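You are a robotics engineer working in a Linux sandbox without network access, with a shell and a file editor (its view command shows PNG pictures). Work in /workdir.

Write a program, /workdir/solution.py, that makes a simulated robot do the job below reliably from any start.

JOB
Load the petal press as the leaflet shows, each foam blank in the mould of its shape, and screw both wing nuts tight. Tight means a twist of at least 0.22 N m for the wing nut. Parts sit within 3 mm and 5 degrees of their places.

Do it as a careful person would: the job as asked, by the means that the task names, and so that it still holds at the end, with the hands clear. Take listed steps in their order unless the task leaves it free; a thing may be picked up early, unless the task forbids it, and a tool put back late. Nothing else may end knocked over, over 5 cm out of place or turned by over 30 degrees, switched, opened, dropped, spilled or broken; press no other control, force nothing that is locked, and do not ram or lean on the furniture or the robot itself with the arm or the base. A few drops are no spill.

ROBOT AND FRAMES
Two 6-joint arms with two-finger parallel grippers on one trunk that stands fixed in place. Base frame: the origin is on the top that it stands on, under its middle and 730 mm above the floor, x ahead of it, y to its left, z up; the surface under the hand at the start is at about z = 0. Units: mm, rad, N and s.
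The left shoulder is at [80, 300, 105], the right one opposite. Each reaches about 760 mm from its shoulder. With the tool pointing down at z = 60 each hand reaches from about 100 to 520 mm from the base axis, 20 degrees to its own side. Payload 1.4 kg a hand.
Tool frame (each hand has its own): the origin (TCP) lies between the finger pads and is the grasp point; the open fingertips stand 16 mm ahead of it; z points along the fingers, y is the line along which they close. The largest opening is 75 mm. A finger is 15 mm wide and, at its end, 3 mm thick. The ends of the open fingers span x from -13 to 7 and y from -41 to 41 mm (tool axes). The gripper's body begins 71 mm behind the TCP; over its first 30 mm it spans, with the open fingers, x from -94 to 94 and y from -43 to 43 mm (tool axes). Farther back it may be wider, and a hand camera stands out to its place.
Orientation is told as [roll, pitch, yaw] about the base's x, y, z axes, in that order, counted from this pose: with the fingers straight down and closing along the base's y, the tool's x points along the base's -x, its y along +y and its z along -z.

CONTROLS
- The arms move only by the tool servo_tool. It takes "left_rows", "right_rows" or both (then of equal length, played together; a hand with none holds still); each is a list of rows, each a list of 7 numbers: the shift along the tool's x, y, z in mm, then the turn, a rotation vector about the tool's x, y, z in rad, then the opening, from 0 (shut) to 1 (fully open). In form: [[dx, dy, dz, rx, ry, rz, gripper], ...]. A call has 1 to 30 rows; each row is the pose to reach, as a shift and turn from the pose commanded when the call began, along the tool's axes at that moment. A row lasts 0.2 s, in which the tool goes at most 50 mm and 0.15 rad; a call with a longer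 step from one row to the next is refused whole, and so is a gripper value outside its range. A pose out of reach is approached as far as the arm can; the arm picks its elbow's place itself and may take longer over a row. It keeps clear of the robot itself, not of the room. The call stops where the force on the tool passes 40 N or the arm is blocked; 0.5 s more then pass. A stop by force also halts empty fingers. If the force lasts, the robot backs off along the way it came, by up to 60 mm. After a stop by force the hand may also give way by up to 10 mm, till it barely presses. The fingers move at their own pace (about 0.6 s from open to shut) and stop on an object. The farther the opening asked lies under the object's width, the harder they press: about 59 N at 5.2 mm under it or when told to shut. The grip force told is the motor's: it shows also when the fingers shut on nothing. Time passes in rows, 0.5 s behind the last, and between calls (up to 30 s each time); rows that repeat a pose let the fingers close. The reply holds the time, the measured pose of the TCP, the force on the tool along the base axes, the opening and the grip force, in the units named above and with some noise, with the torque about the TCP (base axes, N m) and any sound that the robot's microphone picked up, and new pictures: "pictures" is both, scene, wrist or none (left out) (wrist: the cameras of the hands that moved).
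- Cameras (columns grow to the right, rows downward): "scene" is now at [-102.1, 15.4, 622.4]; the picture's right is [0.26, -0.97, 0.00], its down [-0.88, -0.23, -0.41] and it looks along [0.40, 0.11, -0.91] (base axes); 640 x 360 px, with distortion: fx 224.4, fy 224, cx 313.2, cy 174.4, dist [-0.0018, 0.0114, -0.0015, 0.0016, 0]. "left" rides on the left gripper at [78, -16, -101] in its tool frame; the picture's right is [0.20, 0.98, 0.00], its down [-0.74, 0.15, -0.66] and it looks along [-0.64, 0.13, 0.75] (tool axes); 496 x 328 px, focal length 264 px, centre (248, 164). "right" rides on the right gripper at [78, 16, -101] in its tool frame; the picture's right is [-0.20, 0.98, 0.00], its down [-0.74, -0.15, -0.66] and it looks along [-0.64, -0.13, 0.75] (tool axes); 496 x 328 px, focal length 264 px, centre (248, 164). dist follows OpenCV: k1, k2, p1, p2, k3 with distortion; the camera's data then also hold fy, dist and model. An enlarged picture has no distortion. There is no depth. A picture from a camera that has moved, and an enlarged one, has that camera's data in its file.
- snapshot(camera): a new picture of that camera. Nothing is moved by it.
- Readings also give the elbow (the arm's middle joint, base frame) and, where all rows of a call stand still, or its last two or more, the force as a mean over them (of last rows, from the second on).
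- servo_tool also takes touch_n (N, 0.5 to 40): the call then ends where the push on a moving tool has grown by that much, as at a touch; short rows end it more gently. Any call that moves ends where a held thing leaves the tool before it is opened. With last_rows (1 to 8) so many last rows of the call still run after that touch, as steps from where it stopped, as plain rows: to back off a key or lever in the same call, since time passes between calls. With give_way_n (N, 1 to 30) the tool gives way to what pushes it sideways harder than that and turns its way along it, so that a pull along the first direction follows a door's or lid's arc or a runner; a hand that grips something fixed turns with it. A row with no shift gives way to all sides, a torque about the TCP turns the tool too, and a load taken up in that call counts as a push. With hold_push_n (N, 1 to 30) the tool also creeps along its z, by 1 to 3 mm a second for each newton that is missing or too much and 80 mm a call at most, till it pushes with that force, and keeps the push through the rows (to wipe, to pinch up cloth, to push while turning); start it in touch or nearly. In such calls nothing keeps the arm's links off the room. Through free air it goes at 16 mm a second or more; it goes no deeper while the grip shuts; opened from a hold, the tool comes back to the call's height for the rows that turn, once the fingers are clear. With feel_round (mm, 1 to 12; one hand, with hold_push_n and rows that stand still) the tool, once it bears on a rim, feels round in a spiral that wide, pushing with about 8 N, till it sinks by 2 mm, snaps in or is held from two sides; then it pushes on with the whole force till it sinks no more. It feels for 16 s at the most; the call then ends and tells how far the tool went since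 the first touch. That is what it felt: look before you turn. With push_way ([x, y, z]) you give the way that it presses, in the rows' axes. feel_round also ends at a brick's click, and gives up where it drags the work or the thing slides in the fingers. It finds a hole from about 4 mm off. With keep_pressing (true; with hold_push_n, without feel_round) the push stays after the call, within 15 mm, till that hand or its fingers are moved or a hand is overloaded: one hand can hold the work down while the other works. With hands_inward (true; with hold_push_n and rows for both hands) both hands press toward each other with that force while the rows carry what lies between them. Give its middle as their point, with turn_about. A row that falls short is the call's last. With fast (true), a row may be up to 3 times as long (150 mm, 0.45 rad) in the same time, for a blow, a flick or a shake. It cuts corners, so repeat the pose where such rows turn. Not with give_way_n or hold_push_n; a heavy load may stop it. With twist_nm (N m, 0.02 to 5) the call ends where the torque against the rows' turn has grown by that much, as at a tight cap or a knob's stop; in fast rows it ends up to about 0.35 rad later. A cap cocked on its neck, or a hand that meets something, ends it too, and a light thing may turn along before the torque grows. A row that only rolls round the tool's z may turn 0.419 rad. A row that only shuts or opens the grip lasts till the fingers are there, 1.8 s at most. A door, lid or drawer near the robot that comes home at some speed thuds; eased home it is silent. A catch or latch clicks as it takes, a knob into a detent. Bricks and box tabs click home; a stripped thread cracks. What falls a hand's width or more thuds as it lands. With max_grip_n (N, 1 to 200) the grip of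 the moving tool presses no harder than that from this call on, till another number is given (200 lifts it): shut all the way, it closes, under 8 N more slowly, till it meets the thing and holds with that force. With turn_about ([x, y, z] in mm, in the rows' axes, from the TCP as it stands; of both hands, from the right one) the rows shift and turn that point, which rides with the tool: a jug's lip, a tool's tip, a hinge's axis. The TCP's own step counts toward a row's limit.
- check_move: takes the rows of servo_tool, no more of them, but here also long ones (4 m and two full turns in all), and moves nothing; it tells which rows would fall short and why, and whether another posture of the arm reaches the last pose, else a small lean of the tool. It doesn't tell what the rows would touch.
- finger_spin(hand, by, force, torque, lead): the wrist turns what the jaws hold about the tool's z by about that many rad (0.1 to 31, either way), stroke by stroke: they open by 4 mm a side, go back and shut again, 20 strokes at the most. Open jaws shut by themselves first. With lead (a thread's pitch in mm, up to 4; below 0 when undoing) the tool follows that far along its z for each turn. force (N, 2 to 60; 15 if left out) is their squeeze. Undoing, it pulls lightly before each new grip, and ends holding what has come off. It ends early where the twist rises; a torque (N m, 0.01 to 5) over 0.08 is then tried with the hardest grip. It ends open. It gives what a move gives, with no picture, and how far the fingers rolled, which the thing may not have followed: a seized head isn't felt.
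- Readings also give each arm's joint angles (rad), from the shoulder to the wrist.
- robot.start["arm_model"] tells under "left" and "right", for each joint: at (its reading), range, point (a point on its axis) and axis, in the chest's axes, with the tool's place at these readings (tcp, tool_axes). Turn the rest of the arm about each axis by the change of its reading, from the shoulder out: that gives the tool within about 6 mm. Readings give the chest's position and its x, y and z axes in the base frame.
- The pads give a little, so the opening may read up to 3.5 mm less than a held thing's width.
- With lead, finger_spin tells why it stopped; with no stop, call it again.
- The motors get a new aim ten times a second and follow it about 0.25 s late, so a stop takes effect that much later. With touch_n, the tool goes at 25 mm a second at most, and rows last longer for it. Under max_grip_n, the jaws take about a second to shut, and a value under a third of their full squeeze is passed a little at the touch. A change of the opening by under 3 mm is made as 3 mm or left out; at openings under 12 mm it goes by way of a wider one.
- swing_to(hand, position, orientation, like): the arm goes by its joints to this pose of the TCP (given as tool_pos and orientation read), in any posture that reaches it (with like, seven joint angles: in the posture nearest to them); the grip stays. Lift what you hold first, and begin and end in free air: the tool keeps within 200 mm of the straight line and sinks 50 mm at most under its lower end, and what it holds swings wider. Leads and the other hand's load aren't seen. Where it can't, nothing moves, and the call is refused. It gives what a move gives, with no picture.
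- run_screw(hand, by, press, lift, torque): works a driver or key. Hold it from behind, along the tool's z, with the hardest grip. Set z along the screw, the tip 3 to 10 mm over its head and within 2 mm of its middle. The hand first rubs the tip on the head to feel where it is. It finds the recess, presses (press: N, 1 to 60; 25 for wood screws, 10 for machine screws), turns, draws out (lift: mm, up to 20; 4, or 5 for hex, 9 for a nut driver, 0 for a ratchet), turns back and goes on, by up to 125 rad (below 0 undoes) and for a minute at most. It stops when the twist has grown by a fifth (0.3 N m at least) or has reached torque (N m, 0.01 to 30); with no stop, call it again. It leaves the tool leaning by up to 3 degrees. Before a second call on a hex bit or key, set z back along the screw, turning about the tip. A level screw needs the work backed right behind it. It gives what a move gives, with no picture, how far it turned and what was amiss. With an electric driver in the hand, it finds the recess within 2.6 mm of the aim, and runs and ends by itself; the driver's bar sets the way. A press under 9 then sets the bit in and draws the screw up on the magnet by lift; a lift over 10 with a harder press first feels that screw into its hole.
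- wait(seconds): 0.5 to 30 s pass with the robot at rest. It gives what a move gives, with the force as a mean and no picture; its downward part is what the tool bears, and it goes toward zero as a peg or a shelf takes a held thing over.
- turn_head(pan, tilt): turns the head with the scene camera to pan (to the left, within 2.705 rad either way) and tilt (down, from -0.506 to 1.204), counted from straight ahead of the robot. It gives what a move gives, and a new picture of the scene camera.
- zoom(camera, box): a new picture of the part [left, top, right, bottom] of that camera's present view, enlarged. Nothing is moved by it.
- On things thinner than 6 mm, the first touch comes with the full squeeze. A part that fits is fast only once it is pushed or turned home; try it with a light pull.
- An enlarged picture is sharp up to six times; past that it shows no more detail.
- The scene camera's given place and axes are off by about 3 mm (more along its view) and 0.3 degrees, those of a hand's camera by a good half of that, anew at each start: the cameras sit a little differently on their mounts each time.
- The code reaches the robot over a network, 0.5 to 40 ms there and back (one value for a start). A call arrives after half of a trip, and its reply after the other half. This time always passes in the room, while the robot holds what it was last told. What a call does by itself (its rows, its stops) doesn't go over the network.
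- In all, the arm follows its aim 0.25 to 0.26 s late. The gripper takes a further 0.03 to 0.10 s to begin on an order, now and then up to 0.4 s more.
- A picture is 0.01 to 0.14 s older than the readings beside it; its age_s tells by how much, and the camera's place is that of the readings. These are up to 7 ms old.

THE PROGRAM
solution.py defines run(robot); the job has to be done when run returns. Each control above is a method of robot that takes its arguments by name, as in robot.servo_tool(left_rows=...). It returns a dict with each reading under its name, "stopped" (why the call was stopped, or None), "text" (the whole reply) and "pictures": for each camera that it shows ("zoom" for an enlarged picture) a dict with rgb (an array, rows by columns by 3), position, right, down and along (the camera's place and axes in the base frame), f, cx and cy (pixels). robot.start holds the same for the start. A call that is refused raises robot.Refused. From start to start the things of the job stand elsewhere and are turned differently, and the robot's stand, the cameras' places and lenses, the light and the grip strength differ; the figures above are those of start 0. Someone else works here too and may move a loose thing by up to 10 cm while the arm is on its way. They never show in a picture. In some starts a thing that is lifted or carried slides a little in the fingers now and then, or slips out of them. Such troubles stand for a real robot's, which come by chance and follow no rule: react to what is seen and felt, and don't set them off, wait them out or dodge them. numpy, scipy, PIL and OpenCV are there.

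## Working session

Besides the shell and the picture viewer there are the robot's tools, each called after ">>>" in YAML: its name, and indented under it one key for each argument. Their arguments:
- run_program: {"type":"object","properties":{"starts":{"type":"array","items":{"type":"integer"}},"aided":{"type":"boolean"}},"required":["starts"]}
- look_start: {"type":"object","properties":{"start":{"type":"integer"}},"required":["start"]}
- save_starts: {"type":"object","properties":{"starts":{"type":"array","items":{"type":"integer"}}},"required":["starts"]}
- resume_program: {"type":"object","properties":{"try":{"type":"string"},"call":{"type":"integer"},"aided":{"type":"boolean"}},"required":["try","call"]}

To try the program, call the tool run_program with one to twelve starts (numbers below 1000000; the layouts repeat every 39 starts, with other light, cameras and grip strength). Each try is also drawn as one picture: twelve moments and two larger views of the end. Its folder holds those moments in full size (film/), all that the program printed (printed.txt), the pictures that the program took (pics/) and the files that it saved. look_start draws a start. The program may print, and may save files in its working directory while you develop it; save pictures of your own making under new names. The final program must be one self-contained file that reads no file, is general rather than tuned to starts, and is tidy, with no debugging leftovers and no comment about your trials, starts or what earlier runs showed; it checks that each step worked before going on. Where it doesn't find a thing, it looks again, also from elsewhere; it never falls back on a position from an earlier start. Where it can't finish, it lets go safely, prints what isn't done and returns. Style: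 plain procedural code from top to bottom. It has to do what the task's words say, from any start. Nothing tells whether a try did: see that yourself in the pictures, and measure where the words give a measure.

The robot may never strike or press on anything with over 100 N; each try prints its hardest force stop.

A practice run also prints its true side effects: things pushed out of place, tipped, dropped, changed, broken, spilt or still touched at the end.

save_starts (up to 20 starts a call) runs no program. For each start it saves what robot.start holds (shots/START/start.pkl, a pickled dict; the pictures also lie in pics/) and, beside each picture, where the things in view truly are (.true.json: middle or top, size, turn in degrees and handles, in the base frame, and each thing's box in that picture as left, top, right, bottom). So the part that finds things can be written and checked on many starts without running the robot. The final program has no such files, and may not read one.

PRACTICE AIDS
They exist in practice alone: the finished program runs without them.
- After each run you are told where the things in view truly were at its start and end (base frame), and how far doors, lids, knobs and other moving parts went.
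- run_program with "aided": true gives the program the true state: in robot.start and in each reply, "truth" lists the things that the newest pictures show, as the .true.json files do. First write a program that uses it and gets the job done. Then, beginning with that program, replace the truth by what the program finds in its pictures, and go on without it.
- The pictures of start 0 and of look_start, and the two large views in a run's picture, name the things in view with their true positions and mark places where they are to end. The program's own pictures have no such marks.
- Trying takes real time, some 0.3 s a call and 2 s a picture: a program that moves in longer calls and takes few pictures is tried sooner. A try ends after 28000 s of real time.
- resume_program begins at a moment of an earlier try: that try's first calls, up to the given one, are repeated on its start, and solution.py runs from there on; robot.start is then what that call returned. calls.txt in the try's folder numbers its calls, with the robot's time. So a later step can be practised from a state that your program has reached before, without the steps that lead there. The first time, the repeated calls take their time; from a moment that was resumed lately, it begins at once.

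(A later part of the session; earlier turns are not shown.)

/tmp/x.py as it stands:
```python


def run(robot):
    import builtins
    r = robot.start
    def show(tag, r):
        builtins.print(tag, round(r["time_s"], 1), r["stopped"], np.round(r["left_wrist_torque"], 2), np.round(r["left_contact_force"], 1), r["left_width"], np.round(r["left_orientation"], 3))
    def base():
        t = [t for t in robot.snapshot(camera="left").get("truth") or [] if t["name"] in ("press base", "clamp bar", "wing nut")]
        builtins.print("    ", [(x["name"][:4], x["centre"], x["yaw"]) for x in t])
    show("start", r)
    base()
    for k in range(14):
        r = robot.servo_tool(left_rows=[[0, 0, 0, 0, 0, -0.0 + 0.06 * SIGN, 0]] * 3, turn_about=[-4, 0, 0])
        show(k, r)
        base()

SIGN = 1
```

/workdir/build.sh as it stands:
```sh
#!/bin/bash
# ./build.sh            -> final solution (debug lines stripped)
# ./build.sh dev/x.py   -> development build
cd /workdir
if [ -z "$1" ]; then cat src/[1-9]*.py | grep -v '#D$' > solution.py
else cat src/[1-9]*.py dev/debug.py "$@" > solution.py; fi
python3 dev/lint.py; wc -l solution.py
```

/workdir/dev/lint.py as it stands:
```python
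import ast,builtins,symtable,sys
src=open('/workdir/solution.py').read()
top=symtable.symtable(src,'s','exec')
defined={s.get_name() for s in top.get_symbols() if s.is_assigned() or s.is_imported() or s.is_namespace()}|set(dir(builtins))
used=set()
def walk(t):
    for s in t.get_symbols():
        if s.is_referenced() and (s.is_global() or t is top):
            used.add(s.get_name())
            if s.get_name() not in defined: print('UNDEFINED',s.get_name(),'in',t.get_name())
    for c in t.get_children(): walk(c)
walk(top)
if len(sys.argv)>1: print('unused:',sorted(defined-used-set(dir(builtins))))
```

>>> run_program:
  starts: [207,208,209,210,211,212,213,214,215,216,217,218]
  aided: true

```text
start 207: the program ran to its end; ended at 2254 s after 1473 calls; force stops 0; side effects: none; picture: runs/072_start207/film.png
truly, at the start (base frame, mm): press base middle [394.0, 256.0, 59.0], turned 163.0 degrees; petal mould middle [373.0, 596.0, 12.0], turned -90.0 degrees; leaf blank middle [374.0, 434.0, 16.0], turned -90.0 degrees; mould cover middle [456.0, -116.0, 12.0], turned 85.0 degrees; petal mould middle [532.0, 566.0, 12.0], turned -42.0 degrees; lily blank middle [479.0, 435.0, 16.0], turned -90.0 degrees; mould cover middle [375.0, -107.0, 12.0], turned -90.0 degrees; petal mould middle [201.0, 619.0, 11.0], turned -31.0 degrees; tulip blank middle [269.0, 434.0, 16.0], turned -90.0 degrees; mould cover middle [237.0, -134.0, 12.0], turned -62.0 degrees; clamp bar middle [440.0, 55.0, 13.0], turned 0.0 degrees; washer middle [315.0, 85.0, 15.0], turned 90.0 degrees; washer middle [315.0, 23.0, 15.0], turned 90.0 degrees; wing nut middle [226.0, -3.0, 15.0], turned -127.0 degrees; wing nut middle [149.0, 76.0, 9.0], turned -180.0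 degrees; parts board middle [373.0, 534.0, 7.0], turned -90.0 degrees
truly, at the end (base frame, mm): press base middle [394.0, 255.0, 59.0], turned 163.0 degrees; petal mould middle [394.0, 255.0, 20.0], turned 163.0 degrees; mould cover middle [393.0, 255.0, 32.0], turned 162.0 degrees; petal mould middle [393.0, 254.0, 44.0], turned -18.0 degrees; mould cover middle [394.0, 254.0, 56.0], turned -18.0 degrees; petal mould middle [393.0, 255.0, 68.0], turned 162.0 degrees; mould cover middle [393.0, 255.0, 79.0], turned -18.0 degrees; clamp bar middle [393.0, 255.0, 92.0], turned -18.0 degrees; washer middle [328.0, 276.0, 100.0], turned -11.0 degrees; wing nut middle [461.0, 234.0, 112.0], turned -40.0 degrees; wing nut middle [327.0, 276.0, 112.0], turned 137.0 degrees
! setback: the fingers have missed the nut 1
! slip nut 1 [460.67  95.25 203.56]
! setback: the nut 1 isn't in its place
! slip nut 1 [225.81  72.14  58.62]
! setback: the nut 1 has slipped out of the fingers
! setback: the nut 1 isn't where it was
! setback: the nut 1 isn't where it was
The press is loaded and both wing nuts are tight.

start 208: the program ran to its end; ended at 1608 s after 939 calls; force stops 0; side effects: none; picture: runs/072_start208/film.png
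truly, at the start (base frame, mm): press base middle [272.0, 242.0, 59.0], turned -39.0 degrees; petal mould middle [317.0, 617.0, 12.0], turned -88.0 degrees; leaf blank middle [323.0, 455.0, 16.0], turned -88.0 degrees; mould cover middle [489.0, -194.0, 11.0], turned 76.0 degrees; petal mould middle [436.0, 678.0, 12.0], turned 55.0 degrees; lily blank middle [428.0, 459.0, 16.0], turned -88.0 degrees; mould cover middle [305.0, -141.0, 12.0], turned -105.0 degrees; petal mould middle [201.0, 684.0, 12.0], turned 91.0 degrees; mould cover middle [152.0, -155.0, 11.0], turned -97.0 degrees; clamp bar middle [387.0, 40.0, 13.0], turned -1.0 degrees; washer middle [262.0, 71.0, 15.0], turned 89.0 degrees; washer middle [261.0, 9.0, 15.0], turned 89.0 degrees; wing nut middle [163.0, 82.0, 15.0], turned -68.0 degrees; wing nut middle [19.0, 114.0, 9.0], turned -89.0 degrees; leaflet middle [596.0, 256.0, 133.0], turned -90.0 degrees; parts board middle [320.0, -59.0, 7.0], turned -91.0 degrees
truly, at the end (base frame, mm): press base middle [272.0, 242.0, 59.0], turned -39.0 degrees; petal mould middle [272.0, 242.0, 20.0], turned 141.0 degrees; mould cover middle [271.0, 242.0, 32.0], turned 141.0 degrees; petal mould middle [271.0, 242.0, 44.0], turned -39.0 degrees; mould cover middle [271.0, 242.0, 56.0], turned -39.0 degrees; petal mould middle [272.0, 242.0, 68.0], turned -39.0 degrees; mould cover middle [272.0, 242.0, 80.0], turned -39.0 degrees; clamp bar middle [272.0, 242.0, 92.0], turned -39.0 degrees; washer middle [218.0, 286.0, 100.0], turned -160.0 degrees; washer middle [326.0, 198.0, 100.0], turned -78.0 degrees; wing nut middle [327.0, 198.0, 112.0], turned 164.0 degrees; wing nut middle [218.0, 285.0, 112.0], turned -175.0 degrees
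! setback: the orange cover isn't where it was
The press is loaded and both wing nuts are tight.

start 209: the program ran to its end; ended at 1646 s after 1036 calls; force stops 0; side effects: none; picture: runs/072_start209/film.png
truly, at the start (base frame, mm): press base middle [305.0, 204.0, 59.0], turned -18.0 degrees; petal mould middle [353.0, 590.0, 12.0], turned 120.0 degrees; leaf blank middle [339.0, 400.0, 16.0], turned -94.0 degrees; mould cover middle [475.0, -186.0, 12.0], turned -145.0 degrees; petal mould middle [504.0, 548.0, 12.0], turned 74.0 degrees; lily blank middle [444.0, 393.0, 16.0], turned -94.0 degrees; mould cover middle [340.0, -170.0, 12.0], turned -89.0 degrees; petal mould middle [121.0, 474.0, 9.0], turned 118.0 degrees; mould cover middle [229.0, -244.0, 12.0], turned -112.0 degrees; clamp bar middle [419.0, 14.0, 13.0], turned -121.0 degrees; washer middle [276.0, 21.0, 15.0], turned 91.0 degrees; washer middle [277.0, -41.0, 15.0], turned 91.0 degrees; wing nut middle [237.0, 43.0, 15.0], turned 99.0 degrees; wing nut middle [263.0, -108.0, 15.0], turned -18.0 degrees; parts board middle [339.0, -108.0, 7.0], turned -89.0 degrees; parts board middle [346.0, 500.0, 7.0], turned -94.0 degrees
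truly, at the end (base frame, mm): press base middle [305.0, 204.0, 59.0], turned -18.0 degrees; petal mould middle [305.0, 204.0, 20.0], turned -18.0 degrees; mould cover middle [305.0, 204.0, 32.0], turned 162.0 degrees; petal mould middle [304.0, 204.0, 44.0], turned -19.0 degrees; mould cover middle [305.0, 205.0, 56.0], turned -18.0 degrees; petal mould middle [305.0, 204.0, 68.0], turned -18.0 degrees; mould cover middle [305.0, 204.0, 80.0], turned -18.0 degrees; clamp bar middle [304.0, 205.0, 93.0], turned -18.0 degrees; washer middle [239.0, 227.0, 100.0], turned 92.0 degrees; wing nut middle [371.0, 182.0, 112.0], turned 105.0 degrees; wing nut middle [238.0, 226.0, 112.0], turned 145.0 degrees
! setback: the nut 1 isn't where it was
! setback: the nut 1 can't be handed over
The press is loaded and both wing nuts are tight.

start 210: the program ran to its end; ended at 1674 s after 1051 calls; force stops 0; side effects: none; picture: runs/072_start210/film.png
truly, at the start (base frame, mm): press base middle [315.0, 201.0, 59.0], turned 40.0 degrees; petal mould middle [352.0, 637.0, 12.0], turned 172.0 degrees; leaf blank middle [375.0, 385.0, 16.0], turned -90.0 degrees; mould cover middle [489.0, -217.0, 12.0], turned -119.0 degrees; petal mould middle [541.0, 528.0, 12.0], turned 178.0 degrees; lily blank middle [480.0, 385.0, 16.0], turned -90.0 degrees; mould cover middle [375.0, -157.0, 12.0], turned -90.0 degrees; petal mould middle [109.0, 491.0, 6.0], turned 116.0 degrees; tulip blank middle [270.0, 385.0, 16.0], turned -90.0 degrees; mould cover middle [199.0, -197.0, 11.0], turned 170.0 degrees; clamp bar middle [492.0, -24.0, 13.0], turned 84.0 degrees; washer middle [315.0, 35.0, 15.0], turned 90.0 degrees; washer middle [315.0, -27.0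, 15.0], turned 90.0 degrees; wing nut middle [171.0, 35.0, 9.0], turned 53.0 degrees; wing nut middle [253.0, -81.0, 15.0], turned 172.0 degrees; parts board middle [375.0, 485.0, 7.0], turned -90.0 degrees
truly, at the end (base frame, mm): press base middle [315.0, 201.0, 59.0], turned 39.0 degrees; petal mould middle [315.0, 199.0, 20.0], turned -141.0 degrees; mould cover middle [315.0, 201.0, 32.0], turned 39.0 degrees; petal mould middle [316.0, 200.0, 44.0], turned -141.0 degrees; mould cover middle [315.0, 201.0, 56.0], turned -141.0 degrees; petal mould middle [315.0, 201.0, 68.0], turned 39.0 degrees; mould cover middle [315.0, 200.0, 80.0], turned -141.0 degrees; clamp bar middle [315.0, 200.0, 92.0], turned 39.0 degrees; washer middle [261.0, 156.0, 100.0], turned 89.0 degrees; washer middle [369.0, 245.0, 100.0], turned 107.0 degrees; wing nut middle [261.0, 156.0, 112.0], turned 43.0 degrees; wing nut middle [369.0, 245.0, 112.0], turned 113.0 degrees
The press is loaded and both wing nuts are tight.

start 211: the program ran to its end; ended at 1695 s after 1057 calls; force stops 0; side effects: none; picture: runs/072_start211/film.png
truly, at the start (base frame, mm): press base middle [309.0, 229.0, 59.0], turned -10.0 degrees; petal mould middle [354.0, 636.0, 12.0], turned 78.0 degrees; leaf blank middle [363.0, 404.0, 16.0], turned -92.0 degrees; mould cover middle [492.0, -132.0, 12.0], turned 93.0 degrees; petal mould middle [539.0, 573.0, 11.0], turned 63.0 degrees; lily blank middle [468.0, 400.0, 16.0], turned -92.0 degrees; mould cover middle [375.0, -157.0, 12.0], turned -90.0 degrees; petal mould middle [203.0, 522.0, 12.0], turned 17.0 degrees; tulip blank middle [258.0, 408.0, 16.0], turned -92.0 degrees; mould cover middle [226.0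, -164.0, 12.0], turned 10.0 degrees; clamp bar middle [440.0, 5.0, 13.0], turned 0.0 degrees; washer middle [315.0, 35.0, 15.0], turned 90.0 degrees; washer middle [315.0, -27.0, 15.0], turned 90.0 degrees; wing nut middle [116.0, -45.0, 9.0], turned 104.0 degrees; wing nut middle [161.0, 14.0, 9.0], turned 143.0 degrees; parts board middle [375.0, -95.0, 7.0], turned -90.0 degrees
truly, at the end (base frame, mm): press base middle [309.0, 229.0, 59.0], turned -10.0 degrees; petal mould middle [309.0, 229.0, 20.0], turned -10.0 degrees; mould cover middle [308.0, 230.0, 32.0], turned 170.0 degrees; petal mould middle [309.0, 229.0, 44.0], turned -10.0 degrees; mould cover middle [310.0, 229.0, 56.0], turned -10.0 degrees; petal mould middle [308.0, 229.0, 68.0], turned -10.0 degrees; mould cover middle [308.0, 230.0, 80.0], turned 170.0 degrees; clamp bar middle [309.0, 229.0, 93.0], turned -10.0 degrees; washer middle [240.0, 242.0, 100.0], turned 137.0 degrees; washer middle [377.0, 217.0, 100.0], turned 118.0 degrees; wing nut middle [378.0, 217.0, 112.0], turned 81.0 degrees; wing nut middle [240.0, 241.0, 112.0], turned 154.0 degrees
! slip teal mould [163.97 515.1   45.11]
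! setback: the teal mould has slipped out of the fingers
The press is loaded and both wing nuts are tight.

start 212: the program ran to its end; ended at 1843 s after 1173 calls; force stops 0; side effects: none; picture: runs/072_start212/film.png
truly, at the start (base frame, mm): press base middle [404.0, 150.0, 59.0], turned 139.0 degrees; petal mould middle [367.0, 551.0, 12.0], turned 102.0 degrees; leaf blank middle [345.0, 341.0, 16.0], turned -96.0 degrees; mould cover middle [505.0, -279.0, 12.0], turned -104.0 degrees; petal mould middle [481.0, 571.0, 12.0], turned -89.0 degrees; lily blank middle [449.0, 330.0, 16.0], turned -96.0 degrees; mould cover middle [375.0, -207.0, 12.0], turned -90.0 degrees; petal mould middle [180.0, 495.0, 11.0], turned 168.0 degrees; tulip blank middle [241.0, 352.0, 16.0], turned -96.0 degrees; mould cover middle [240.0, -210.0, 12.0], turned 24.0 degrees; clamp bar middle [440.0, -45.0, 13.0], turned 0.0 degrees; washer middle [315.0, -15.0, 15.0], turned 90.0 degrees; washer middle [315.0, -77.0, 15.0], turned 90.0 degrees; wing nut middle [219.0, 29.0, 9.0], turned 91.0 degrees; wing nut middle [170.0, -82.0, 9.0], turned -138.0 degrees; parts board middle [356.0, 440.0, 7.0], turned -96.0 degrees
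truly, at the end (base frame, mm): press base middle [404.0, 149.0, 59.0], turned 138.0 degrees; petal mould middle [405.0, 149.0, 20.0], turned -42.0 degrees; mould cover middle [403.0, 149.0, 32.0], turned -42.0 degrees; petal mould middle [403.0, 149.0, 44.0], turned 138.0 degrees; mould cover middle [404.0, 149.0, 56.0], turned -42.0 degrees; petal mould middle [404.0, 150.0, 68.0], turned 138.0 degrees; mould cover middle [404.0, 149.0, 80.0], turned -42.0 degrees; clamp bar middle [404.0, 150.0, 92.0], turned -42.0 degrees; washer middle [351.0, 195.0, 100.0], turned -73.0 degrees; washer middle [455.0, 103.0, 100.0], turned 110.0 degrees; wing nut middle [351.0, 196.0, 112.0], turned -166.0 degrees; wing nut middle [456.0, 102.0, 112.0], turned 116.0 degrees
! slip blue cover [ 460.91 -155.25  124.39]
! setback: the blue cover has slipped out of the fingers
! slip teal cover [228.96 126.01  44.63]
! setback: the teal cover has slipped out of the fingers
! slip washer 1 [506.29  80.04  98.61]
! setback: the nut 1 isn't where it was
The press is loaded and both wing nuts are tight.

start 213: the program ran to its end; ended at 1759 s after 1097 calls; force stops 0; side effects: none; picture: runs/072_start213/film.png
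truly, at the start (base frame, mm): press base middle [305.0, 205.0, 59.0], turned 73.0 degrees; petal mould middle [360.0, 580.0, 12.0], turned -92.0 degrees; leaf blank middle [355.0, 418.0, 16.0], turned -92.0 degrees; mould cover middle [527.0, -151.0, 12.0], turned -29.0 degrees; petal mould middle [532.0, 623.0, 11.0], turned -106.0 degrees; lily blank middle [460.0, 414.0, 16.0], turned -92.0 degrees; mould cover middle [375.0, -157.0, 12.0], turned -90.0 degrees; petal mould middle [62.0, 510.0, 6.0], turned -120.0 degrees; tulip blank middle [250.0, 422.0, 16.0], turned -92.0 degrees; mould cover middle [195.0, -104.0, 11.0], turned -177.0 degrees; clamp bar middle [456.0, 96.0, 11.0], turned -67.0 degrees; washer middle [315.0, 35.0, 15.0], turned 90.0 degrees; washer middle [315.0, -27.0, 15.0], turned 90.0 degrees; wing nut middle [258.0, -224.0, 15.0], turned -168.0 degrees; wing nut middle [307.0, -167.0, 15.0], turned 170.0 degrees; parts board middle [358.0, 518.0, 7.0], turned -92.0 degrees
truly, at the end (base frame, mm): press base middle [305.0, 205.0, 59.0], turned 73.0 degrees; petal mould middle [306.0, 206.0, 20.0], turned 73.0 degrees; mould cover middle [304.0, 206.0, 32.0], turned -107.0 degrees; petal mould middle [304.0, 204.0, 44.0], turned -107.0 degrees; mould cover middle [305.0, 206.0, 56.0], turned -107.0 degrees; petal mould middle [304.0, 205.0, 68.0], turned -108.0 degrees; mould cover middle [305.0, 205.0, 80.0], turned -107.0 degrees; clamp bar middle [304.0, 205.0, 93.0], turned 73.0 degrees; washer middle [326.0, 272.0, 100.0], turned -9.0 degrees; washer middle [284.0, 138.0, 100.0], turned -38.0 degrees; wing nut middle [284.0, 138.0, 112.0], turned 114.0 degrees; wing nut middle [326.0, 272.0, 112.0], turned 153.0 degrees
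! setback: the nut 1 isn't where it was
! setback: the nut 2 isn't where it was
The press is loaded and both wing nuts are tight.

start 214: the program ran to its end; ended at 1642 s after 995 calls; force stops 0; side effects: none; picture: runs/072_start214/film.png
truly, at the start (base frame, mm): press base middle [315.0, 206.0, 59.0], turned 5.0 degrees; petal mould middle [364.0, 554.0, 12.0], turned -97.0 degrees; leaf blank middle [345.0, 393.0, 16.0], turned -97.0 degrees; mould cover middle [510.0, -133.0, 12.0], turned 65.0 degrees; petal mould middle [469.0, 621.0, 12.0], turned -88.0 degrees; lily blank middle [450.0, 381.0, 16.0], turned -97.0 degrees; mould cover middle [392.0, -154.0, 12.0], turned 83.0 degrees; petal mould middle [229.0, 528.0, 12.0], turned 156.0 degrees; mould cover middle [234.0, -222.0, 12.0], turned 57.0 degrees; clamp bar middle [477.0, 76.0, 12.0], turned 92.0 degrees; washer middle [315.0, 35.0, 15.0], turned 90.0 degrees; washer middle [315.0, -27.0, 15.0], turned 90.0 degrees; wing nut middle [161.0, -5.0, 9.0], turned -144.0 degrees; wing nut middle [254.0, 57.0, 15.0], turned -46.0 degrees; parts board middle [357.0, 492.0, 7.0], turned -97.0 degrees; parts board middle [375.0, -95.0, 7.0], turned -90.0 degrees
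truly, at the end (base frame, mm): press base middle [315.0, 206.0, 59.0], turned 5.0 degrees; petal mould middle [314.0, 206.0, 20.0], turned -175.0 degrees; mould cover middle [314.0, 206.0, 32.0], turned -175.0 degrees; petal mould middle [315.0, 206.0, 44.0], turned -176.0 degrees; mould cover middle [314.0, 205.0, 56.0], turned -175.0 degrees; petal mould middle [314.0, 206.0, 68.0], turned -175.0 degrees; mould cover middle [315.0, 205.0, 80.0], turned -175.0 degrees; clamp bar middle [314.0, 206.0, 93.0], turned -176.0 degrees; washer middle [245.0, 201.0, 101.0], turned -108.0 degrees; wing nut middle [245.0, 200.0, 112.0], turned -161.0 degrees; wing nut middle [385.0, 212.0, 112.0], turned -171.0 degrees
! setback: the nut 1 isn't where it was
The press is loaded and both wing nuts are tight.

start 215: the program ran to its end; ended at 1613 s after 944 calls; force stops 0; side effects: none; picture: runs/072_start215/film.png
truly, at the start (base frame, mm): press base middle [365.0, 214.0, 59.0], turned -16.0 degrees; petal mould middle [298.0, 636.0, 12.0], turned 106.0 degrees; leaf blank middle [325.0, 385.0, 16.0], turned -90.0 degrees; mould cover middle [500.0, -114.0, 11.0], turned -40.0 degrees; petal mould middle [476.0, 535.0, 12.0], turned -35.0 degrees; lily blank middle [430.0, 385.0, 16.0], turned -90.0 degrees; mould cover middle [325.0, -157.0, 12.0], turned -90.0 degrees; petal mould middle [160.0, 613.0, 12.0], turned 70.0 degrees; tulip blank middle [220.0, 385.0, 16.0], turned -90.0 degrees; mould cover middle [202.0, -215.0, 12.0], turned -59.0 degrees; clamp bar middle [395.0, 18.0, 13.0], turned -6.0 degrees; washer middle [265.0, 35.0, 15.0], turned 90.0 degrees; washer middle [265.0, -27.0, 15.0], turned 90.0 degrees; wing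 nut middle [151.0, -37.0, 9.0], turned -108.0 degrees; wing nut middle [155.0, -93.0, 9.0], turned -3.0 degrees; leaflet middle [593.0, 195.0, 133.0], turned -90.0 degrees
truly, at the end (base frame, mm): press base middle [365.0, 214.0, 59.0], turned -17.0 degrees; petal mould middle [364.0, 214.0, 20.0], turned -17.0 degrees; mould cover middle [364.0, 214.0, 32.0], turned 163.0 degrees; petal mould middle [364.0, 214.0, 44.0], turned -17.0 degrees; mould cover middle [365.0, 215.0, 56.0], turned -16.0 degrees; petal mould middle [364.0, 214.0, 68.0], turned -17.0 degrees; mould cover middle [364.0, 214.0, 80.0], turned -17.0 degrees; clamp bar middle [364.0, 214.0, 92.0], turned -17.0 degrees; washer middle [298.0, 235.0, 100.0], turned -10.0 degrees; washer middle [432.0, 195.0, 100.0], turned 168.0 degrees; wing nut middle [432.0, 194.0, 112.0], turned 114.0 degrees; wing nut middle [298.0, 234.0, 112.0], turned -163.0 degrees
! setback: the fingers have missed the nut 2
The press is loaded and both wing nuts are tight.

start 216: the program ran to its end; ended at 1586 s after 973 calls; force stops 0; side effects: none; picture: runs/072_start216/film.png
truly, at the start (base frame, mm): press base middle [417.0, 199.0, 59.0], turned -158.0 degrees; petal mould middle [359.0, 605.0, 12.0], turned 93.0 degrees; leaf blank middle [358.0, 406.0, 16.0], turned -93.0 degrees; mould cover middle [530.0, -116.0, 12.0], turned -128.0 degrees; petal mould middle [518.0, 609.0, 12.0], turned -137.0 degrees; lily blank middle [463.0, 400.0, 16.0], turned -93.0 degrees; mould cover middle [383.0, -150.0, 12.0], turned -81.0 degrees; petal mould middle [208.0, 574.0, 12.0], turned 33.0 degrees; mould cover middle [278.0, -193.0, 12.0], turned 96.0 degrees; clamp bar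 middle [440.0, 5.0, 13.0], turned 0.0 degrees; washer middle [315.0, 35.0, 15.0], turned 90.0 degrees; washer middle [315.0, -27.0, 15.0], turned 90.0 degrees; wing nut middle [110.0, 19.0, 9.0], turned 49.0 degrees; wing nut middle [264.0, -16.0, 15.0], turned -6.0 degrees; parts board middle [375.0, -95.0, 7.0], turned -90.0 degrees; parts board middle [364.0, 506.0, 7.0], turned -93.0 degrees
truly, at the end (base frame, mm): press base middle [417.0, 199.0, 59.0], turned -158.0 degrees; petal mould middle [417.0, 199.0, 20.0], turned 22.0 degrees; mould cover middle [417.0, 200.0, 32.0], turned 22.0 degrees; petal mould middle [416.0, 198.0, 44.0], turned -159.0 degrees; mould cover middle [417.0, 199.0, 56.0], turned 21.0 degrees; petal mould middle [416.0, 198.0, 68.0], turned 21.0 degrees; mould cover middle [416.0, 198.0, 80.0], turned -159.0 degrees; clamp bar middle [416.0, 199.0, 92.0], turned 22.0 degrees; washer middle [481.0, 225.0, 100.0], turned 80.0 degrees; washer middle [352.0, 174.0, 100.0], turned 22.0 degrees; wing nut middle [352.0, 173.0, 112.0], turned 50.0 degrees; wing nut middle [482.0, 225.0, 112.0], turned 111.0 degrees
! setback: the nut 1 isn't where it was
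The press is loaded and both wing nuts are tight.

start 217: the program ran to its end; ended at 1593 s after 1019 calls; force stops 0; side effects: none; picture: runs/072_start217/film.png
truly, at the start (base frame, mm): press base middle [251.0, 220.0, 59.0], turned -163.0 degrees; petal mould middle [298.0, 662.0, 12.0], turned 90.0 degrees; leaf blank middle [291.0, 406.0, 16.0], turned -93.0 degrees; mould cover middle [463.0, -37.0, 12.0], turned -164.0 degrees; petal mould middle [433.0, 580.0, 12.0], turned -98.0 degrees; lily blank middle [396.0, 401.0, 16.0], turned -93.0 degrees; mould cover middle [416.0, -183.0, 12.0], turned -136.0 degrees; petal mould middle [162.0, 602.0, 12.0], turned 132.0 degrees; mould cover middle [231.0, -146.0, 12.0], turned -176.0 degrees; clamp bar middle [390.0, 55.0, 13.0], turned 0.0 degrees; washer middle [265.0, 85.0, 15.0], turned 90.0 degrees; washer middle [265.0, 23.0, 15.0], turned 90.0 degrees; wing nut middle [153.0, 103.0, 9.0], turned 91.0 degrees; wing nut middle [92.0, 45.0, 9.0], turned -145.0 degrees; leaflet middle [593.0, 245.0, 133.0], turned -90.0 degrees; parts board middle [296.0, 506.0, 7.0], turned -93.0 degrees
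truly, at the end (base frame, mm): press base middle [251.0, 220.0, 59.0], turned -163.0 degrees; petal mould middle [250.0, 221.0, 20.0], turned 17.0 degrees; mould cover middle [250.0, 220.0, 32.0], turned -163.0 degrees; petal mould middle [250.0, 221.0, 44.0], turned -163.0 degrees; mould cover middle [250.0, 221.0, 56.0], turned -163.0 degrees; petal mould middle [250.0, 220.0, 68.0], turned 17.0 degrees; mould cover middle [250.0, 221.0, 80.0], turned -163.0 degrees; clamp bar middle [251.0, 221.0, 93.0], turned 17.0 degrees; washer middle [183.0, 200.0, 100.0], turned 77.0 degrees; washer middle [318.0, 241.0, 101.0], turned -52.0 degrees; wing nut middle [317.0, 241.0, 112.0], turned 156.0 degrees; wing nut middle [184.0, 200.0, 112.0], turned 141.0 degrees
! slip bar [319.69 150.7  140.  ]
! setback: the bar isn't in its place
The press is loaded and both wing nuts are tight.

start 218: the program ran to its end; ended at 1625 s after 1003 calls; force stops 0; side effects: none; picture: runs/072_start218/film.png
truly, at the start (base frame, mm): press base middle [354.0, 108.0, 59.0], turned -156.0 degrees; petal mould middle [369.0, 460.0, 12.0], turned -92.0 degrees; leaf blank middle [363.0, 298.0, 16.0], turned -92.0 degrees; mould cover middle [536.0, -259.0, 12.0], turned 145.0 degrees; petal mould middle [460.0, 441.0, 12.0], turned 104.0 degrees; lily blank middle [468.0, 295.0, 16.0], turned -92.0 degrees; mould cover middle [380.0, -290.0, 12.0], turned 72.0 degrees; petal mould middle [185.0, 451.0, 11.0], turned -173.0 degrees; tulip blank middle [258.0, 302.0, 16.0], turned -92.0 degrees; mould cover middle [267.0, -297.0, 12.0], turned 79.0 degrees; clamp bar middle [440.0, -95.0, 13.0], turned 0.0 degrees; washer middle [315.0, -65.0, 15.0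], turned 90.0 degrees; washer middle [315.0, -127.0, 15.0], turned 90.0 degrees; wing nut middle [275.0, -121.0, 15.0], turned -96.0 degrees; wing nut middle [77.0, -97.0, 9.0], turned 28.0 degrees; parts board middle [367.0, 398.0, 7.0], turned -92.0 degrees
truly, at the end (base frame, mm): press base middle [354.0, 108.0, 59.0], turned -156.0 degrees; petal mould middle [354.0, 107.0, 20.0], turned -156.0 degrees; mould cover middle [354.0, 108.0, 32.0], turned -156.0 degrees; petal mould middle [353.0, 108.0, 44.0], turned -157.0 degrees; mould cover middle [354.0, 108.0, 56.0], turned 23.0 degrees; petal mould middle [353.0, 107.0, 68.0], turned -156.0 degrees; mould cover middle [354.0, 108.0, 80.0], turned 23.0 degrees; clamp bar middle [353.0, 109.0, 92.0], turned 24.0 degrees; washer middle [290.0, 80.0, 100.0], turned 76.0 degrees; wing nut middle [418.0, 136.0, 112.0], turned 108.0 degrees; wing nut middle [290.0, 80.0, 112.0], turned 177.0 degrees
The press is loaded and both wing nuts are tight.
```

```bash
cd /workdir; python3 dev/sum.py 072 2>&1 | cut -c1-220 | head -50; for d in runs/072_start*; do echo -n "$(basename $d) "; for b in leaf lily tulip; do grep "TRUTH $b blank" $d/log.txt | tail -1 | awk '{printf "%s %s %s %s t%s | ", $2,$4,$5,$6,$8}'; done; grep -B1 "tight True" $d/log.txt | grep twist | sed 's/.*M=\[\([^]]*\)\].*/\1/' | awk '{printf " %s", $3}'; echo; done
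```

```text
== 072_start207
  blue mould   takes 1 align 8
  nut 1        takes 5 low ['271', '272', '287', '289', '299'] strokes 14 tw [0.09, 0.36, 0.51, 0.63, 0.78] n=5 ['! setback: the fingers have missed the nut 1', 'SOUND heard: thud', '! slip nut 1 [460.67  95.25 203.56]',
  nut 2        takes 2 strokes 13 tw [0.53, 0.53, 0.52, 0.68, 0.76] n=231
== 072_start208
  orange cover takes 1 low ['124'] ["! setback: the orange cover isn't where it was"]
  washer 1     takes 1 low ['233']
  nut 1        takes 2 strokes 14 tw [0.01, 0.36, 0.5, 0.7, 0.85] n=5
  nut 2        takes 3 low ['343'] strokes 13 tw [0.25, 0.41, 0.57, 0.66, 0.76] n=6
== 072_start209
  nut 1        takes 3 low ['244', '245'] strokes 13 tw [0.58, 0.56, 0.54, 0.57, 0.54] n=28 ["! setback: the nut 1 isn't where it was", "! setback: the nut 1 can't be handed over"]
  nut 2        takes 2 low ['294'] strokes 13 tw [0.53, 0.52, 0.51, 0.57, 0.73] n=88
== 072_start210
  blue mould   takes 1 align 7
  lily         takes 1 align 6
  orange cover takes 1 align 13
  teal cover   takes 1 align 7
  bar          takes 1 align 5
  nut 1        takes 2 strokes 13 tw [0.57, 0.54, 0.55, 0.55, 0.64] n=16
  nut 2        takes 2 strokes 14 tw [0.45, 0.48, 0.48, 0.66, 0.76] n=59
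== 072_start211
  orange mould takes 1 align 5
  lily         takes 1 align 10
  teal mould   takes 2 ['! slip teal mould [163.97 515.1   45.11]', '! setback: the teal mould has slipped out of the fingers']
  nut 1        takes 2 strokes 14 tw [0.52, 0.54, 0.57, 0.56, 0.58] n=56
  nut 2        takes 2 low ['300'] strokes 13 tw [0.53, 0.51, 0.56, 0.56, 0.78] n=69
== 072_start212
  blue cover   takes 3 ['! slip blue cover [ 460.91 -155.25  124.39]', '! setback: the blue cover has slipped out of the fingers']
  orange cover takes 1 align 7
  teal mould   takes 1 align 5
  tulip        takes 1 align 11
  teal cover   takes 3 ['! slip teal cover [228.96 126.01  44.63]', '! setback: the teal cover has slipped out of the fingers']
  washer 1     takes 1 align 13 ['! slip washer 1 [506.29  80.04  98.61]']
  nut 1        takes 2 low ['278'] strokes 13 tw [0.48, 0.53, 0.62, 0.6, 0.65] n=72 ["! setback: the nut 1 isn't where it was"]
  nut 2        takes 2 strokes 14 tw [0.49, 0.53, 0.54, 0.59, 0.63] n=46
== 072_start213
  blue mould   takes 1 align 5
  orange cover takes 1 align 7
  teal mould   takes 1 align 8
  nut 1        takes 2 low ['275'] strokes 13 tw [0.56, 0.57, 0.6, 0.56, 0.58] n=9 ["! setback: the nut 1 isn't where it was"]
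  nut 2        takes 2 low ['325'] strokes 13 tw [0.08, 0.34, 0.59, 0.67, 0.9] n=132 ["! setback: the nut 2 isn't where it was"]
== 072_start214
  washer 1     takes 1 low ['233']
  nut 1        takes 2 low ['254', '255'] strokes 14 tw [0.58, 0.57, 0.52, 0.55, 0.57] n=62 ["! setback: the nut 1 isn't where it was"]
  nut 2        takes 2 strokes 14 tw [0.57, 0.52, 0.55, 0.57, 0.53] n=31
== 072_start215
  leaf         takes 1 align 9
  lily         takes 1 align 6
  teal cover   takes 1 align 6
  nut 1        takes 2 strokes 13 tw [0.02, 0.28, 0.54, 0.61, 0.77] n=5
072_start207 leaf (396.0, 254.0, 24.0) t0 | lily (394.0, 255.0, 48.0) t0 | tulip (394.0, 254.0, 72.0) t0 |  0.78 0.76
072_start208 leaf (271.0, 241.0, 24.0) t0 | lily (272.0, 241.0, 48.0) t0 | tulip (271.0, 241.0, 72.0) t0 |  0.85 0.76
072_start209 leaf (306.0, 204.0, 24.0) t0 | lily (304.0, 204.0, 48.0) t0 | tulip (305.0, 204.0, 72.0) t0 |  0.54 0.73
072_start210 leaf (315.0, 201.0, 24.0) t0 | lily (316.0, 200.0, 48.0) t0 | tulip (315.0, 201.0, 72.0) t0 |  0.64 0.76
072_start211 leaf (310.0, 229.0, 24.0) t0 | lily (308.0, 229.0, 48.0) t0 | tulip (309.0, 229.0, 72.0) t0 |  0.58 0.78
072_start212 leaf (404.0, 149.0, 24.0) t0 | lily (402.0, 150.0, 48.0) t0 | tulip (403.0, 150.0, 72.0) t0 |  0.65 0.63
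072_start213 leaf (305.0, 205.0, 24.0) t0 | lily (304.0, 204.0, 48.0) t0 | tulip (305.0, 205.0, 72.0) t0 |  0.58 0.9
072_start214 leaf (315.0, 207.0, 24.0) t0 | lily (314.0, 206.0, 48.0) t0 | tulip (313.0, 207.0, 72.0) t0 |  0.57 0.53
072_start215 leaf (365.0, 214.0, 24.0) t0 | lily (364.0, 215.0, 48.0) t0 | tulip (365.0, 214.0, 72.0) t0 |  0.77 0.77
072_start216 leaf (418.0, 200.0, 24.0) t0 | lily (417.0, 199.0, 48.0) t0 | tulip (416.0, 198.0, 72.0) t0 |  0.6 0.8
072_start217 leaf (252.0, 221.0, 24.0) t0 | lily (250.0, 221.0, 48.0) t0 | tulip (251.0, 220.0, 72.0) t0 |  0.52 0.55
072_start218 leaf (354.0, 107.0, 24.0) t0 | lily (353.0, 108.0, 48.0) t0 | tulip (353.0, 108.0, 72.0) t0 |  0.84 0.8
```

```bash
cd /workdir && ./build.sh && python3 dev/lint.py x; awk 'length>120' solution.py; sed -n 1,175p solution.py
```

```text
2096 solution.py
unused: ['run']
"""Loads the petal press in the leaflet's order and screws both wing nuts tight.

The head camera surveys the table, and the hand cameras measure each thing before it is taken and each
place before something is put there. Every picture is fitted with a wire model of the thing. One Kalman
filter turns these fits into the poses of the things and the errors of the arms and cameras.

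Units: mm, rad, N. A pose is a 4 x 4 matrix. A thing's frame lies in the middle of its underside, with x
along its length and z up.
"""
from contextlib import suppress
from functools import lru_cache
from itertools import product
from types import SimpleNamespace

import cv2
import numpy as np
from scipy.linalg import block_diag
from scipy.sparse.csgraph import dijkstra
from scipy.spatial import ConvexHull
from scipy.spatial.transform import Rotation

DEG = np.pi / 180
HANDS = ("left", "right")
S = SimpleNamespace()  # all that the program knows of the robot and the table


class Setback(Exception):
    """A step has gone wrong and has to be begun again."""


class Slip(Setback):
    """A thing has left the fingers."""


# ---------------------------------------------------------------- poses and solids

def pose(place=(0, 0, 0), turn=(0, 0, 0)):
    T = np.eye(4)
    T[:3, :3] = cv2.Rodrigues(np.asarray(turn, float))[0]
    T[:3, 3] = place
    return T


def frame(place, *axes):
    T = pose(place)
    T[:3, :3] = np.transpose(axes)
    return T


def shift(x=0, y=0, z=0):
    return pose((x, y, z))


def turn(x=0, y=0, z=0):
    return pose(turn=(x, y, z))


def inv(T):
    return frame(-T[:3, 3] @ T[:3, :3], *T[:3, :3])


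def apply(T, points):
    return np.asarray(points, float) @ T[:3, :3].T + T[:3, 3]


def nudge(T, d):
    """T after a shift and turn d along its own axes."""
    return T @ pose(d[:3], d[3:])


def between(A, B):
    """The shift and turn along A's axes that lead from A to B."""
    D = inv(A) @ B
    return np.r_[D[:3, 3], Rotation.from_matrix(D[:3, :3]).as_rotvec()]


def heading(T):
    return np.arctan2(T[1, 0], T[0, 0])


def norm(v):
    return np.linalg.norm(v, axis=-1)


def oval(a, b, power=1.0, corners=20):
    t = np.arange(corners) * 2 * np.pi / corners
    return np.c_[a * np.cos(t), b * np.sign(np.sin(t)) * np.abs(np.sin(t)) ** power]


def solid(corners, spacing=3.0):
    """A convex body: its planes, and points along its edges with the tangent and the two faces' normals."""
    corners = np.array(list(corners), float)
    hull = ConvexHull(corners)
    edges = []
    for face, (triangle, neighbours) in enumerate(zip(hull.simplices, hull.neighbors)):
        for k, other in enumerate(neighbours):
            n1, n2 = hull.equations[face, :3], hull.equations[other, :3]
            if other > face and n1 @ n2 < 0.9999:
                a, b = corners[np.delete(triangle, k)]
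                count = max(1, round(norm(b - a) / spacing))
                edges += [[*(a + (b - a) * (i + 0.5) / count), *((b - a) / norm(b - a)), *n1, *n2]
                          for i in range(count)]
    return SimpleNamespace(planes=np.unique(hull.equations.round(6), axis=0), edges=np.array(edges), corners=corners,
                           low=corners.min(axis=0)[:, None], high=corners.max(axis=0)[:, None])


def box(xs, ys, zs, spacing=3.0):
    return solid(product(xs, ys, zs), spacing)


def prism(outline, z0, z1, spacing=3.0):
    return solid([(x, y, z) for x, y in outline for z in (z0, z1)], spacing)


def rim(outline, z):
    """Edge points round a hole in a level face."""
    along = np.roll(outline, -1, axis=0) - outline
    tx, ty = (along / norm(along)[:, None]).T
    zero = np.zeros(len(outline))
    return np.c_[outline + along / 2, zero + z, tx, ty, zero, zero, zero, zero + 1, -ty, tx, zero]


def shape(solids, rims=()):
    edges = np.vstack([s.edges for s in solids] + list(rims))
    corners = np.vstack([s.corners for s in solids])
    points = np.vstack([corners, edges[:, :3]])
    return SimpleNamespace(solids=solids, edges=edges, corners=corners, points=points, radius=norm(corners).max(),
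                           probes=points[np.unique(np.round(points / 4), axis=0, return_index=True)[1]])


def outside(body, points):
    """How far each point lies outside a shape, at the least."""
    return np.min([(points @ s.planes[:, :3].T + s.planes[:, 3]).max(axis=1) for s in body.solids], axis=0)


def gap(a, A, b, B):
    """The distance between shape a at pose A and shape b at pose B, 30 mm at the most."""
    D, least = inv(A) @ B, 30.0
    for body, points in ((a, apply(D, b.probes)), (b, apply(inv(D), a.probes))):
        columns = np.ascontiguousarray(points.T)
        for part in body.solids:
            near = columns[:, np.maximum(part.low - columns, columns - part.high).max(axis=0) < least]
            least = (part.planes[:, :3] @ near + part.planes[:, 3:]).max(axis=0).min(initial=least)
    return least


def hidden(body, eye, points, margin):
    """Which points the shape, grown by margin, hides from the eye (all in the shape's frame)."""
    result = np.zeros(len(points), bool)
    for s in body.solids:
        a = s.planes[:, :3] @ eye + s.planes[:, 3] - margin
        b = points @ s.planes[:, :3].T + s.planes[:, 3] - margin
        t = a / np.where(a == b, 1e-9, a - b)
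        enter = np.where((a > 0) & (b <= 0), t, 0).max(axis=1, initial=0)
        leave = np.where((a <= 0) & (b > 0), t, 1).min(axis=1, initial=1)
        result |= ~((a > 0) & (b > 0)).any(axis=1) & (enter < leave)
    return result


# ---------------------------------------------------------------- the kit

LAYERS = (("blue", "leaf"), ("orange", "lily"), ("teal", "tulip"))  # the leaflet's moulds and blanks, bottom up
STACK = ["base", *(name for colour, blank in LAYERS for name in (colour + " mould", blank, colour + " cover")), "bar"]
BLANKS = {"leaf": (44.5, 17.0, 2.0), "lily": (40.5, 19.5, 1.37), "tulip": (32.5, 21.0, 0.95)}
STUD_X, STUD_R, STUD_TOP = 70.0, 4.0, 118.0
BASE_H, PLATE_H, BAR_H, BLANK_H, WASHER_H = 14.0, 12.0, 14.0, 3.0, 2.0
BOARD_H, PEDESTAL_H, HOLLOW = 6.0, 14.0, 3.5
HUB_R, HUB_H, PITCH = 8.25, 11.65, 1.25
THREAD_TOP, NUT_SEAT = 109.3, 102.0  # a nut slides on freely down to the first and is screwed down to the second
WING = ((8, 3.2), (13.8, 4.7), (19.6, 12.8), (18.7, 19.2), (17.5, 20.7), (15.7, 21.4), (12.3, 21.1), (10.9, 20.2),
        (6.8, 11.2))  # a wing's outline: radius, height
TIGHT = 0.22
FLAT = ("blank", "washer")
```

```bash
cd /workdir && grep -v '#D$' src/4_vision.py | sed -n 1,185p; grep -n "print(\|truth\|open(" solution.py
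```

```text
# ---------------------------------------------------------------- fitting models to pictures

NO_FIT = SimpleNamespace(quality=0.0, merit=-np.inf)


def as_view(camera, picture):
    given = frame(picture["position"], picture["right"], picture["down"], picture["along"])
    given[:3, :3] = Rotation.from_matrix(given[:3, :3]).as_matrix()
    return SimpleNamespace(camera=camera, given=given, rgb=picture["rgb"], f=picture["f"], blurred={},
                           centre=np.array([picture["cx"], picture["cy"]]), size=np.array(picture["rgb"].shape[1::-1]))


def project(view, points):
    """Pixels of points in the camera's frame."""
    return view.centre + view.f * points[..., :2] / np.maximum(points[..., 2:], 1)


def in_picture(view, pixels, margin=3):
    return ((pixels > margin) & (pixels < view.size - margin)).all(axis=-1)


def snapshot(hand):
    return as_view(hand, S.robot.snapshot(camera=hand)["pictures"][hand])


def zoom(camera, points):
    """An enlarged picture that holds these points of the base frame, or None if they are out of view."""
    lens = S.lenses[camera]
    pixels = project(lens, apply(inv(eye_pose(lens)), points))
    if not in_picture(lens, pixels.mean(axis=0), -10):
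        return None
    low, high = pixels.min(axis=0), pixels.max(axis=0)
    half = lens.size / 2 * np.clip(((high - low + 8) / lens.size).max(), 1 / (6 if camera == "scene" else 2.2), 1)
    middle = np.clip((low + high) / 2, half, lens.size - half)
    corners = [int(v) for v in (*np.ceil(middle - half), *np.floor(middle + half))]
    return as_view(camera, S.robot.zoom(camera=camera, box=corners)["pictures"]["zoom"])


def blurred(view, sigma):
    if sigma not in view.blurred:
        view.blurred[sigma] = cv2.GaussianBlur(view.rgb.astype(np.float32), (0, 0), sigma)
    return view.blurred[sigma]


def sample(image, pixels):
    grid = (pixels - 0.5).astype(np.float32).reshape(len(pixels), -1, 2)
    values = cv2.remap(image, grid[..., 0], grid[..., 1], cv2.INTER_LINEAR, borderMode=cv2.BORDER_REPLICATE)
    return values.reshape(pixels.shape[:-1] + image.shape[2:])


def blockers_for(view, name):
    """The shapes that may hide a thing, each with its pose in the camera's frame."""
    sunk = shift(z=-2 * (name in BLANKS))  # the moulds' shapes have no hollows
    found = [(shape_of(other), sunk @ thing_pose(other)) for other in S.things if other != name]
    for hand in HANDS:
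        opening = round(S.arms[hand].opening)
        if hand != view.camera:
            found += [(hand_shape(hand, opening), tool_pose(hand)), (arm_shape(hand, S.arms[hand].q), np.eye(4))]
        else:
            found += [(HAND_BODY, tool_pose(hand))] + [(finger_shape(opening), tool_pose(hand))] * (name != "fingers")
    back = inv(eye_pose(view))
    return [(body, back @ T) for body, T in found]


def visible_edges(view, body, Z, blockers):
    """The edge points of a shape at pose Z in the camera's frame that show, and whether each is on its outline."""
    eye, E = inv(Z)[:3, 3], body.edges
    facing = [((eye - E[:, :3]) * E[:, k:k + 3]).sum(axis=1) > 0 for k in (6, 9)]
    on_outline = facing[0] != facing[1]
    sharp = (E[:, 6:9] * E[:, 9:12]).sum(axis=1) < 0.5
    k = np.flatnonzero((on_outline | facing[0] & sharp) & (apply(Z, E[:, :3])[:, 2] > 20))
    k = k[in_picture(view, project(view, apply(Z, E[k, :3])))]
    k = k[~hidden(body, eye, E[k, :3], -0.3)]
    for other, B in blockers:
        k = k[~hidden(other, inv(B)[:3, 3], apply(inv(B) @ Z, E[k, :3]), 0.3)]
    return E[k], on_outline[k]


def edge_pixels(view, edges, Z):
    """The pixels of edge points, their outward normals in the picture, and how the pixels move with the pose."""
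    points = apply(Z, edges[:, :3])
    pixels = project(view, points)
    lens = np.zeros((len(points), 2, 3))
    lens[:, 0, 0] = lens[:, 1, 1] = 1
    lens[:, :, 2] = -points[:, :2] / points[:, 2:]
    G = lens @ Z[:3, :3] * (view.f / points[:, 2])[:, None, None]
    tangent = np.einsum("nij,nj->ni", G, edges[:, 3:6])
    normal = tangent[:, ::-1] * (1, -1) / np.maximum(norm(tangent), 1e-9)[:, None]
    outward = np.einsum("ni,nij,nj->n", normal, G, edges[:, 6:9] + edges[:, 9:12])
    motion = np.concatenate([G, np.cross(edges[:, None, :3], G)], 2)
    return pixels, normal * np.where(outward < 0, -1, 1)[:, None], motion


def nearest_edges(view, pixels, normals, reach):
    """How far along each normal the likeliest edge lies, and how clear it is (0 to 1)."""
    steps = np.arange(-np.ceil(reach) - 1.5, np.ceil(reach) + 1.6, 0.5)
    line = pixels[:, None] + steps[:, None] * normals[:, None]
    aside = normals[:, None, ::-1] * (1, -1)
    colours = sum(sample(blurred(view, 0.7), line + k * aside) for k in (-1, 0, 1)) / 3
    slope, steps = norm(colours[:, 2:] - colours[:, :-2]), steps[2:-2]
    before, here, after = slope[:, :-2], slope[:, 1:-1], slope[:, 2:]
    likely = ((here >= before) & (here > after) & (here > 2)) * np.sqrt(here) * np.exp(-(steps / reach) ** 2)
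    best = np.arange(len(pixels)), likely.argmax(axis=1)
    a, b, c = before[best], here[best], after[best]
    offsets = steps[best[1]] + 0.25 * np.clip((a - c) / np.minimum(a - 2 * b + c, -1e-6), -1, 1)
    faint = np.minimum(36, 0.3 * (colours.mean(axis=(1, 2)) + 15))  # in the shade, fainter edges count
    return offsets, (likely[best] > 0) * b ** 2 / (b ** 2 + faint)


def edge_maps(view, sigma):
    """For eight directions of the normal, how clear an edge there is near each pixel."""
    dx, dy = (cv2.Sobel(blurred(view, 1.0), cv2.CV_32F, *order) / 8 for order in ((1, 0), (0, 1)))
    slopes = [norm(dx * np.cos(a) + dy * np.sin(a)) for a in np.arange(8) * np.pi / 8]
    clear = [np.maximum(slopes[k] - slopes[k - 4], 0) ** 2 for k in range(8)]
    size = np.ones((2 * round(sigma) + 1,) * 2)
    return np.array([cv2.GaussianBlur(cv2.dilate(c / (c + 40), size), (0, 0), sigma) for c in clear])


def likely_starts(view, edges, weights, Z, prior):
    """Changes of the pose Z, drawn from the prior, that lay the edges on edges of the picture."""
    pixels, normals, G = edge_pixels(view, edges, Z)
    doubt = np.median(np.sqrt(np.einsum("nij,jk,nik->n", G, prior, G)))
    starts = np.zeros((1, 6))
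    if doubt < 2:
        return starts
    few = slice(None, None, 1 + len(edges) // 160)
    bins = np.round(np.arctan2(normals[few, 1], normals[few, 0]) * 8 / np.pi).astype(int) % 8
    root, random = np.linalg.cholesky(prior), np.random.default_rng(0)
    for width in (1.3, 0.4, 0.15):
        draws = np.vstack([starts, (starts[:, None] + width * random.normal(size=(len(starts), 3000 // len(starts), 6)))
                          .reshape(-1, 6)])
        moved = pixels[few] + np.einsum("nij,mj->mni", G[few], draws @ root.T)
        u, v = np.moveaxis(np.clip(moved, 0, view.size - 1).astype(int), -1, 0)
        maps = edge_maps(view, np.clip(doubt * width / 8, 0.7, 4))
        scores = maps[bins, v, u] @ weights[few] / weights[few].sum() - 0.004 * (draws ** 2).sum(axis=1)
        chosen = []
        while len(chosen) < (20 if width > 0.2 else 5) and scores.max() > -1:
            chosen.append(scores.argmax())
            scores[np.abs(moved[:, ::8] - moved[chosen[-1], ::8]).max(axis=(1, 2)) < 2 + doubt * width / 4] = -1
        starts = draws[chosen]
    return np.vstack([np.zeros(6), starts @ root.T])


def refine(view, body, Z, prior, blockers, d):
    """Fits the edges from the change d of the pose Z on; blur may swell or shrink the outline a little."""
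    stiffness = block_diag(np.linalg.inv(prior), 1 / 0.35 ** 2)
    for reach in (6, 4, 3, 2, 1.5, 1.5):
        if reach in (6, 2):
            edges, on_outline = visible_edges(view, body, nudge(Z, d), blockers)
            if len(edges) < 8:
                return NO_FIT
            weights = np.where(on_outline, 1, 0.5)
        pixels, normals, G = edge_pixels(view, edges, nudge(Z, d))
        offsets, clear = nearest_edges(view, pixels, normals, reach)
        J, change = np.c_[np.einsum("ni,nij->nj", normals, G), on_outline], np.zeros(7)
        for scale in np.geomspace(reach, max(0.6, reach / 4), 5):
            w = 0.5 * weights * clear / (1 + ((offsets - J @ change) / scale) ** 2) ** 2
            H = (J.T * w) @ J
            change = np.linalg.solve(H + stiffness, (J.T * w) @ offsets - stiffness[:, :6] @ d)
        d = between(Z, nudge(nudge(Z, d), change[:6]))
    quality = np.average(clear / (1 + (offsets - J @ change) ** 4), weights=weights)
    information = H[:6, :6] - np.outer(H[6, :6], H[6, :6]) / (H[6, 6] + stiffness[6, 6])
    return SimpleNamespace(d=d, information=information, pull=(stiffness[:6, :6] + information) @ d, quality=quality,
                           merit=quality - 0.004 * d @ stiffness[:6, :6] @ d)


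def fit(view, body, Z, prior, blockers):
    edges, on_outline = visible_edges(view, body, Z, blockers)
    if len(edges) < 8:
        return NO_FIT
    starts = likely_starts(view, edges, np.where(on_outline, 1, 0.5), Z, prior)
    return max((refine(view, body, Z, prior, blockers, d) for d in starts), key=lambda f: f.merit)


def stray(name):
    """How far a thing may have got from where it is thought to be: by a knock, or by sliding in the fingers."""
    if S.things[name].holder not in HANDS:
        tilt = 15 if not S.things[name].holder and has_fallen(name, thing_pose(name)) else 0.5
        return spread(4, 4, 1, tilt, tilt, 2.5)
    return spread(4, 3, 4, 18, 18, 18) if kind_of(name) == "nut" else spread(9, 1, 4, 2, 13, 4)


def observe(view, name, least=0.55):
    """Fits a thing, or the camera's own fingers, in a picture just taken, and learns from it.
    True if it is there, False if it isn't, None if too little of it would show."""
1067:def footprint(name, yaw, margin=0.0):
1093:        inside, ring = footprint(name, yaw, inner), footprint(name, yaw, outer + 7) - footprint(name, yaw, outer)
2075:            print("Trying again:", setback)
2086:        print("Giving up:", trouble)
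2092:            print(f"The {hand} hand may not be clear:", trouble)
2094:        print("Not done (not in place, or not tight):", ", ".join(name for name, _, _ in undone))
2096:        print("The press is loaded and both wing nuts are tight.")
```

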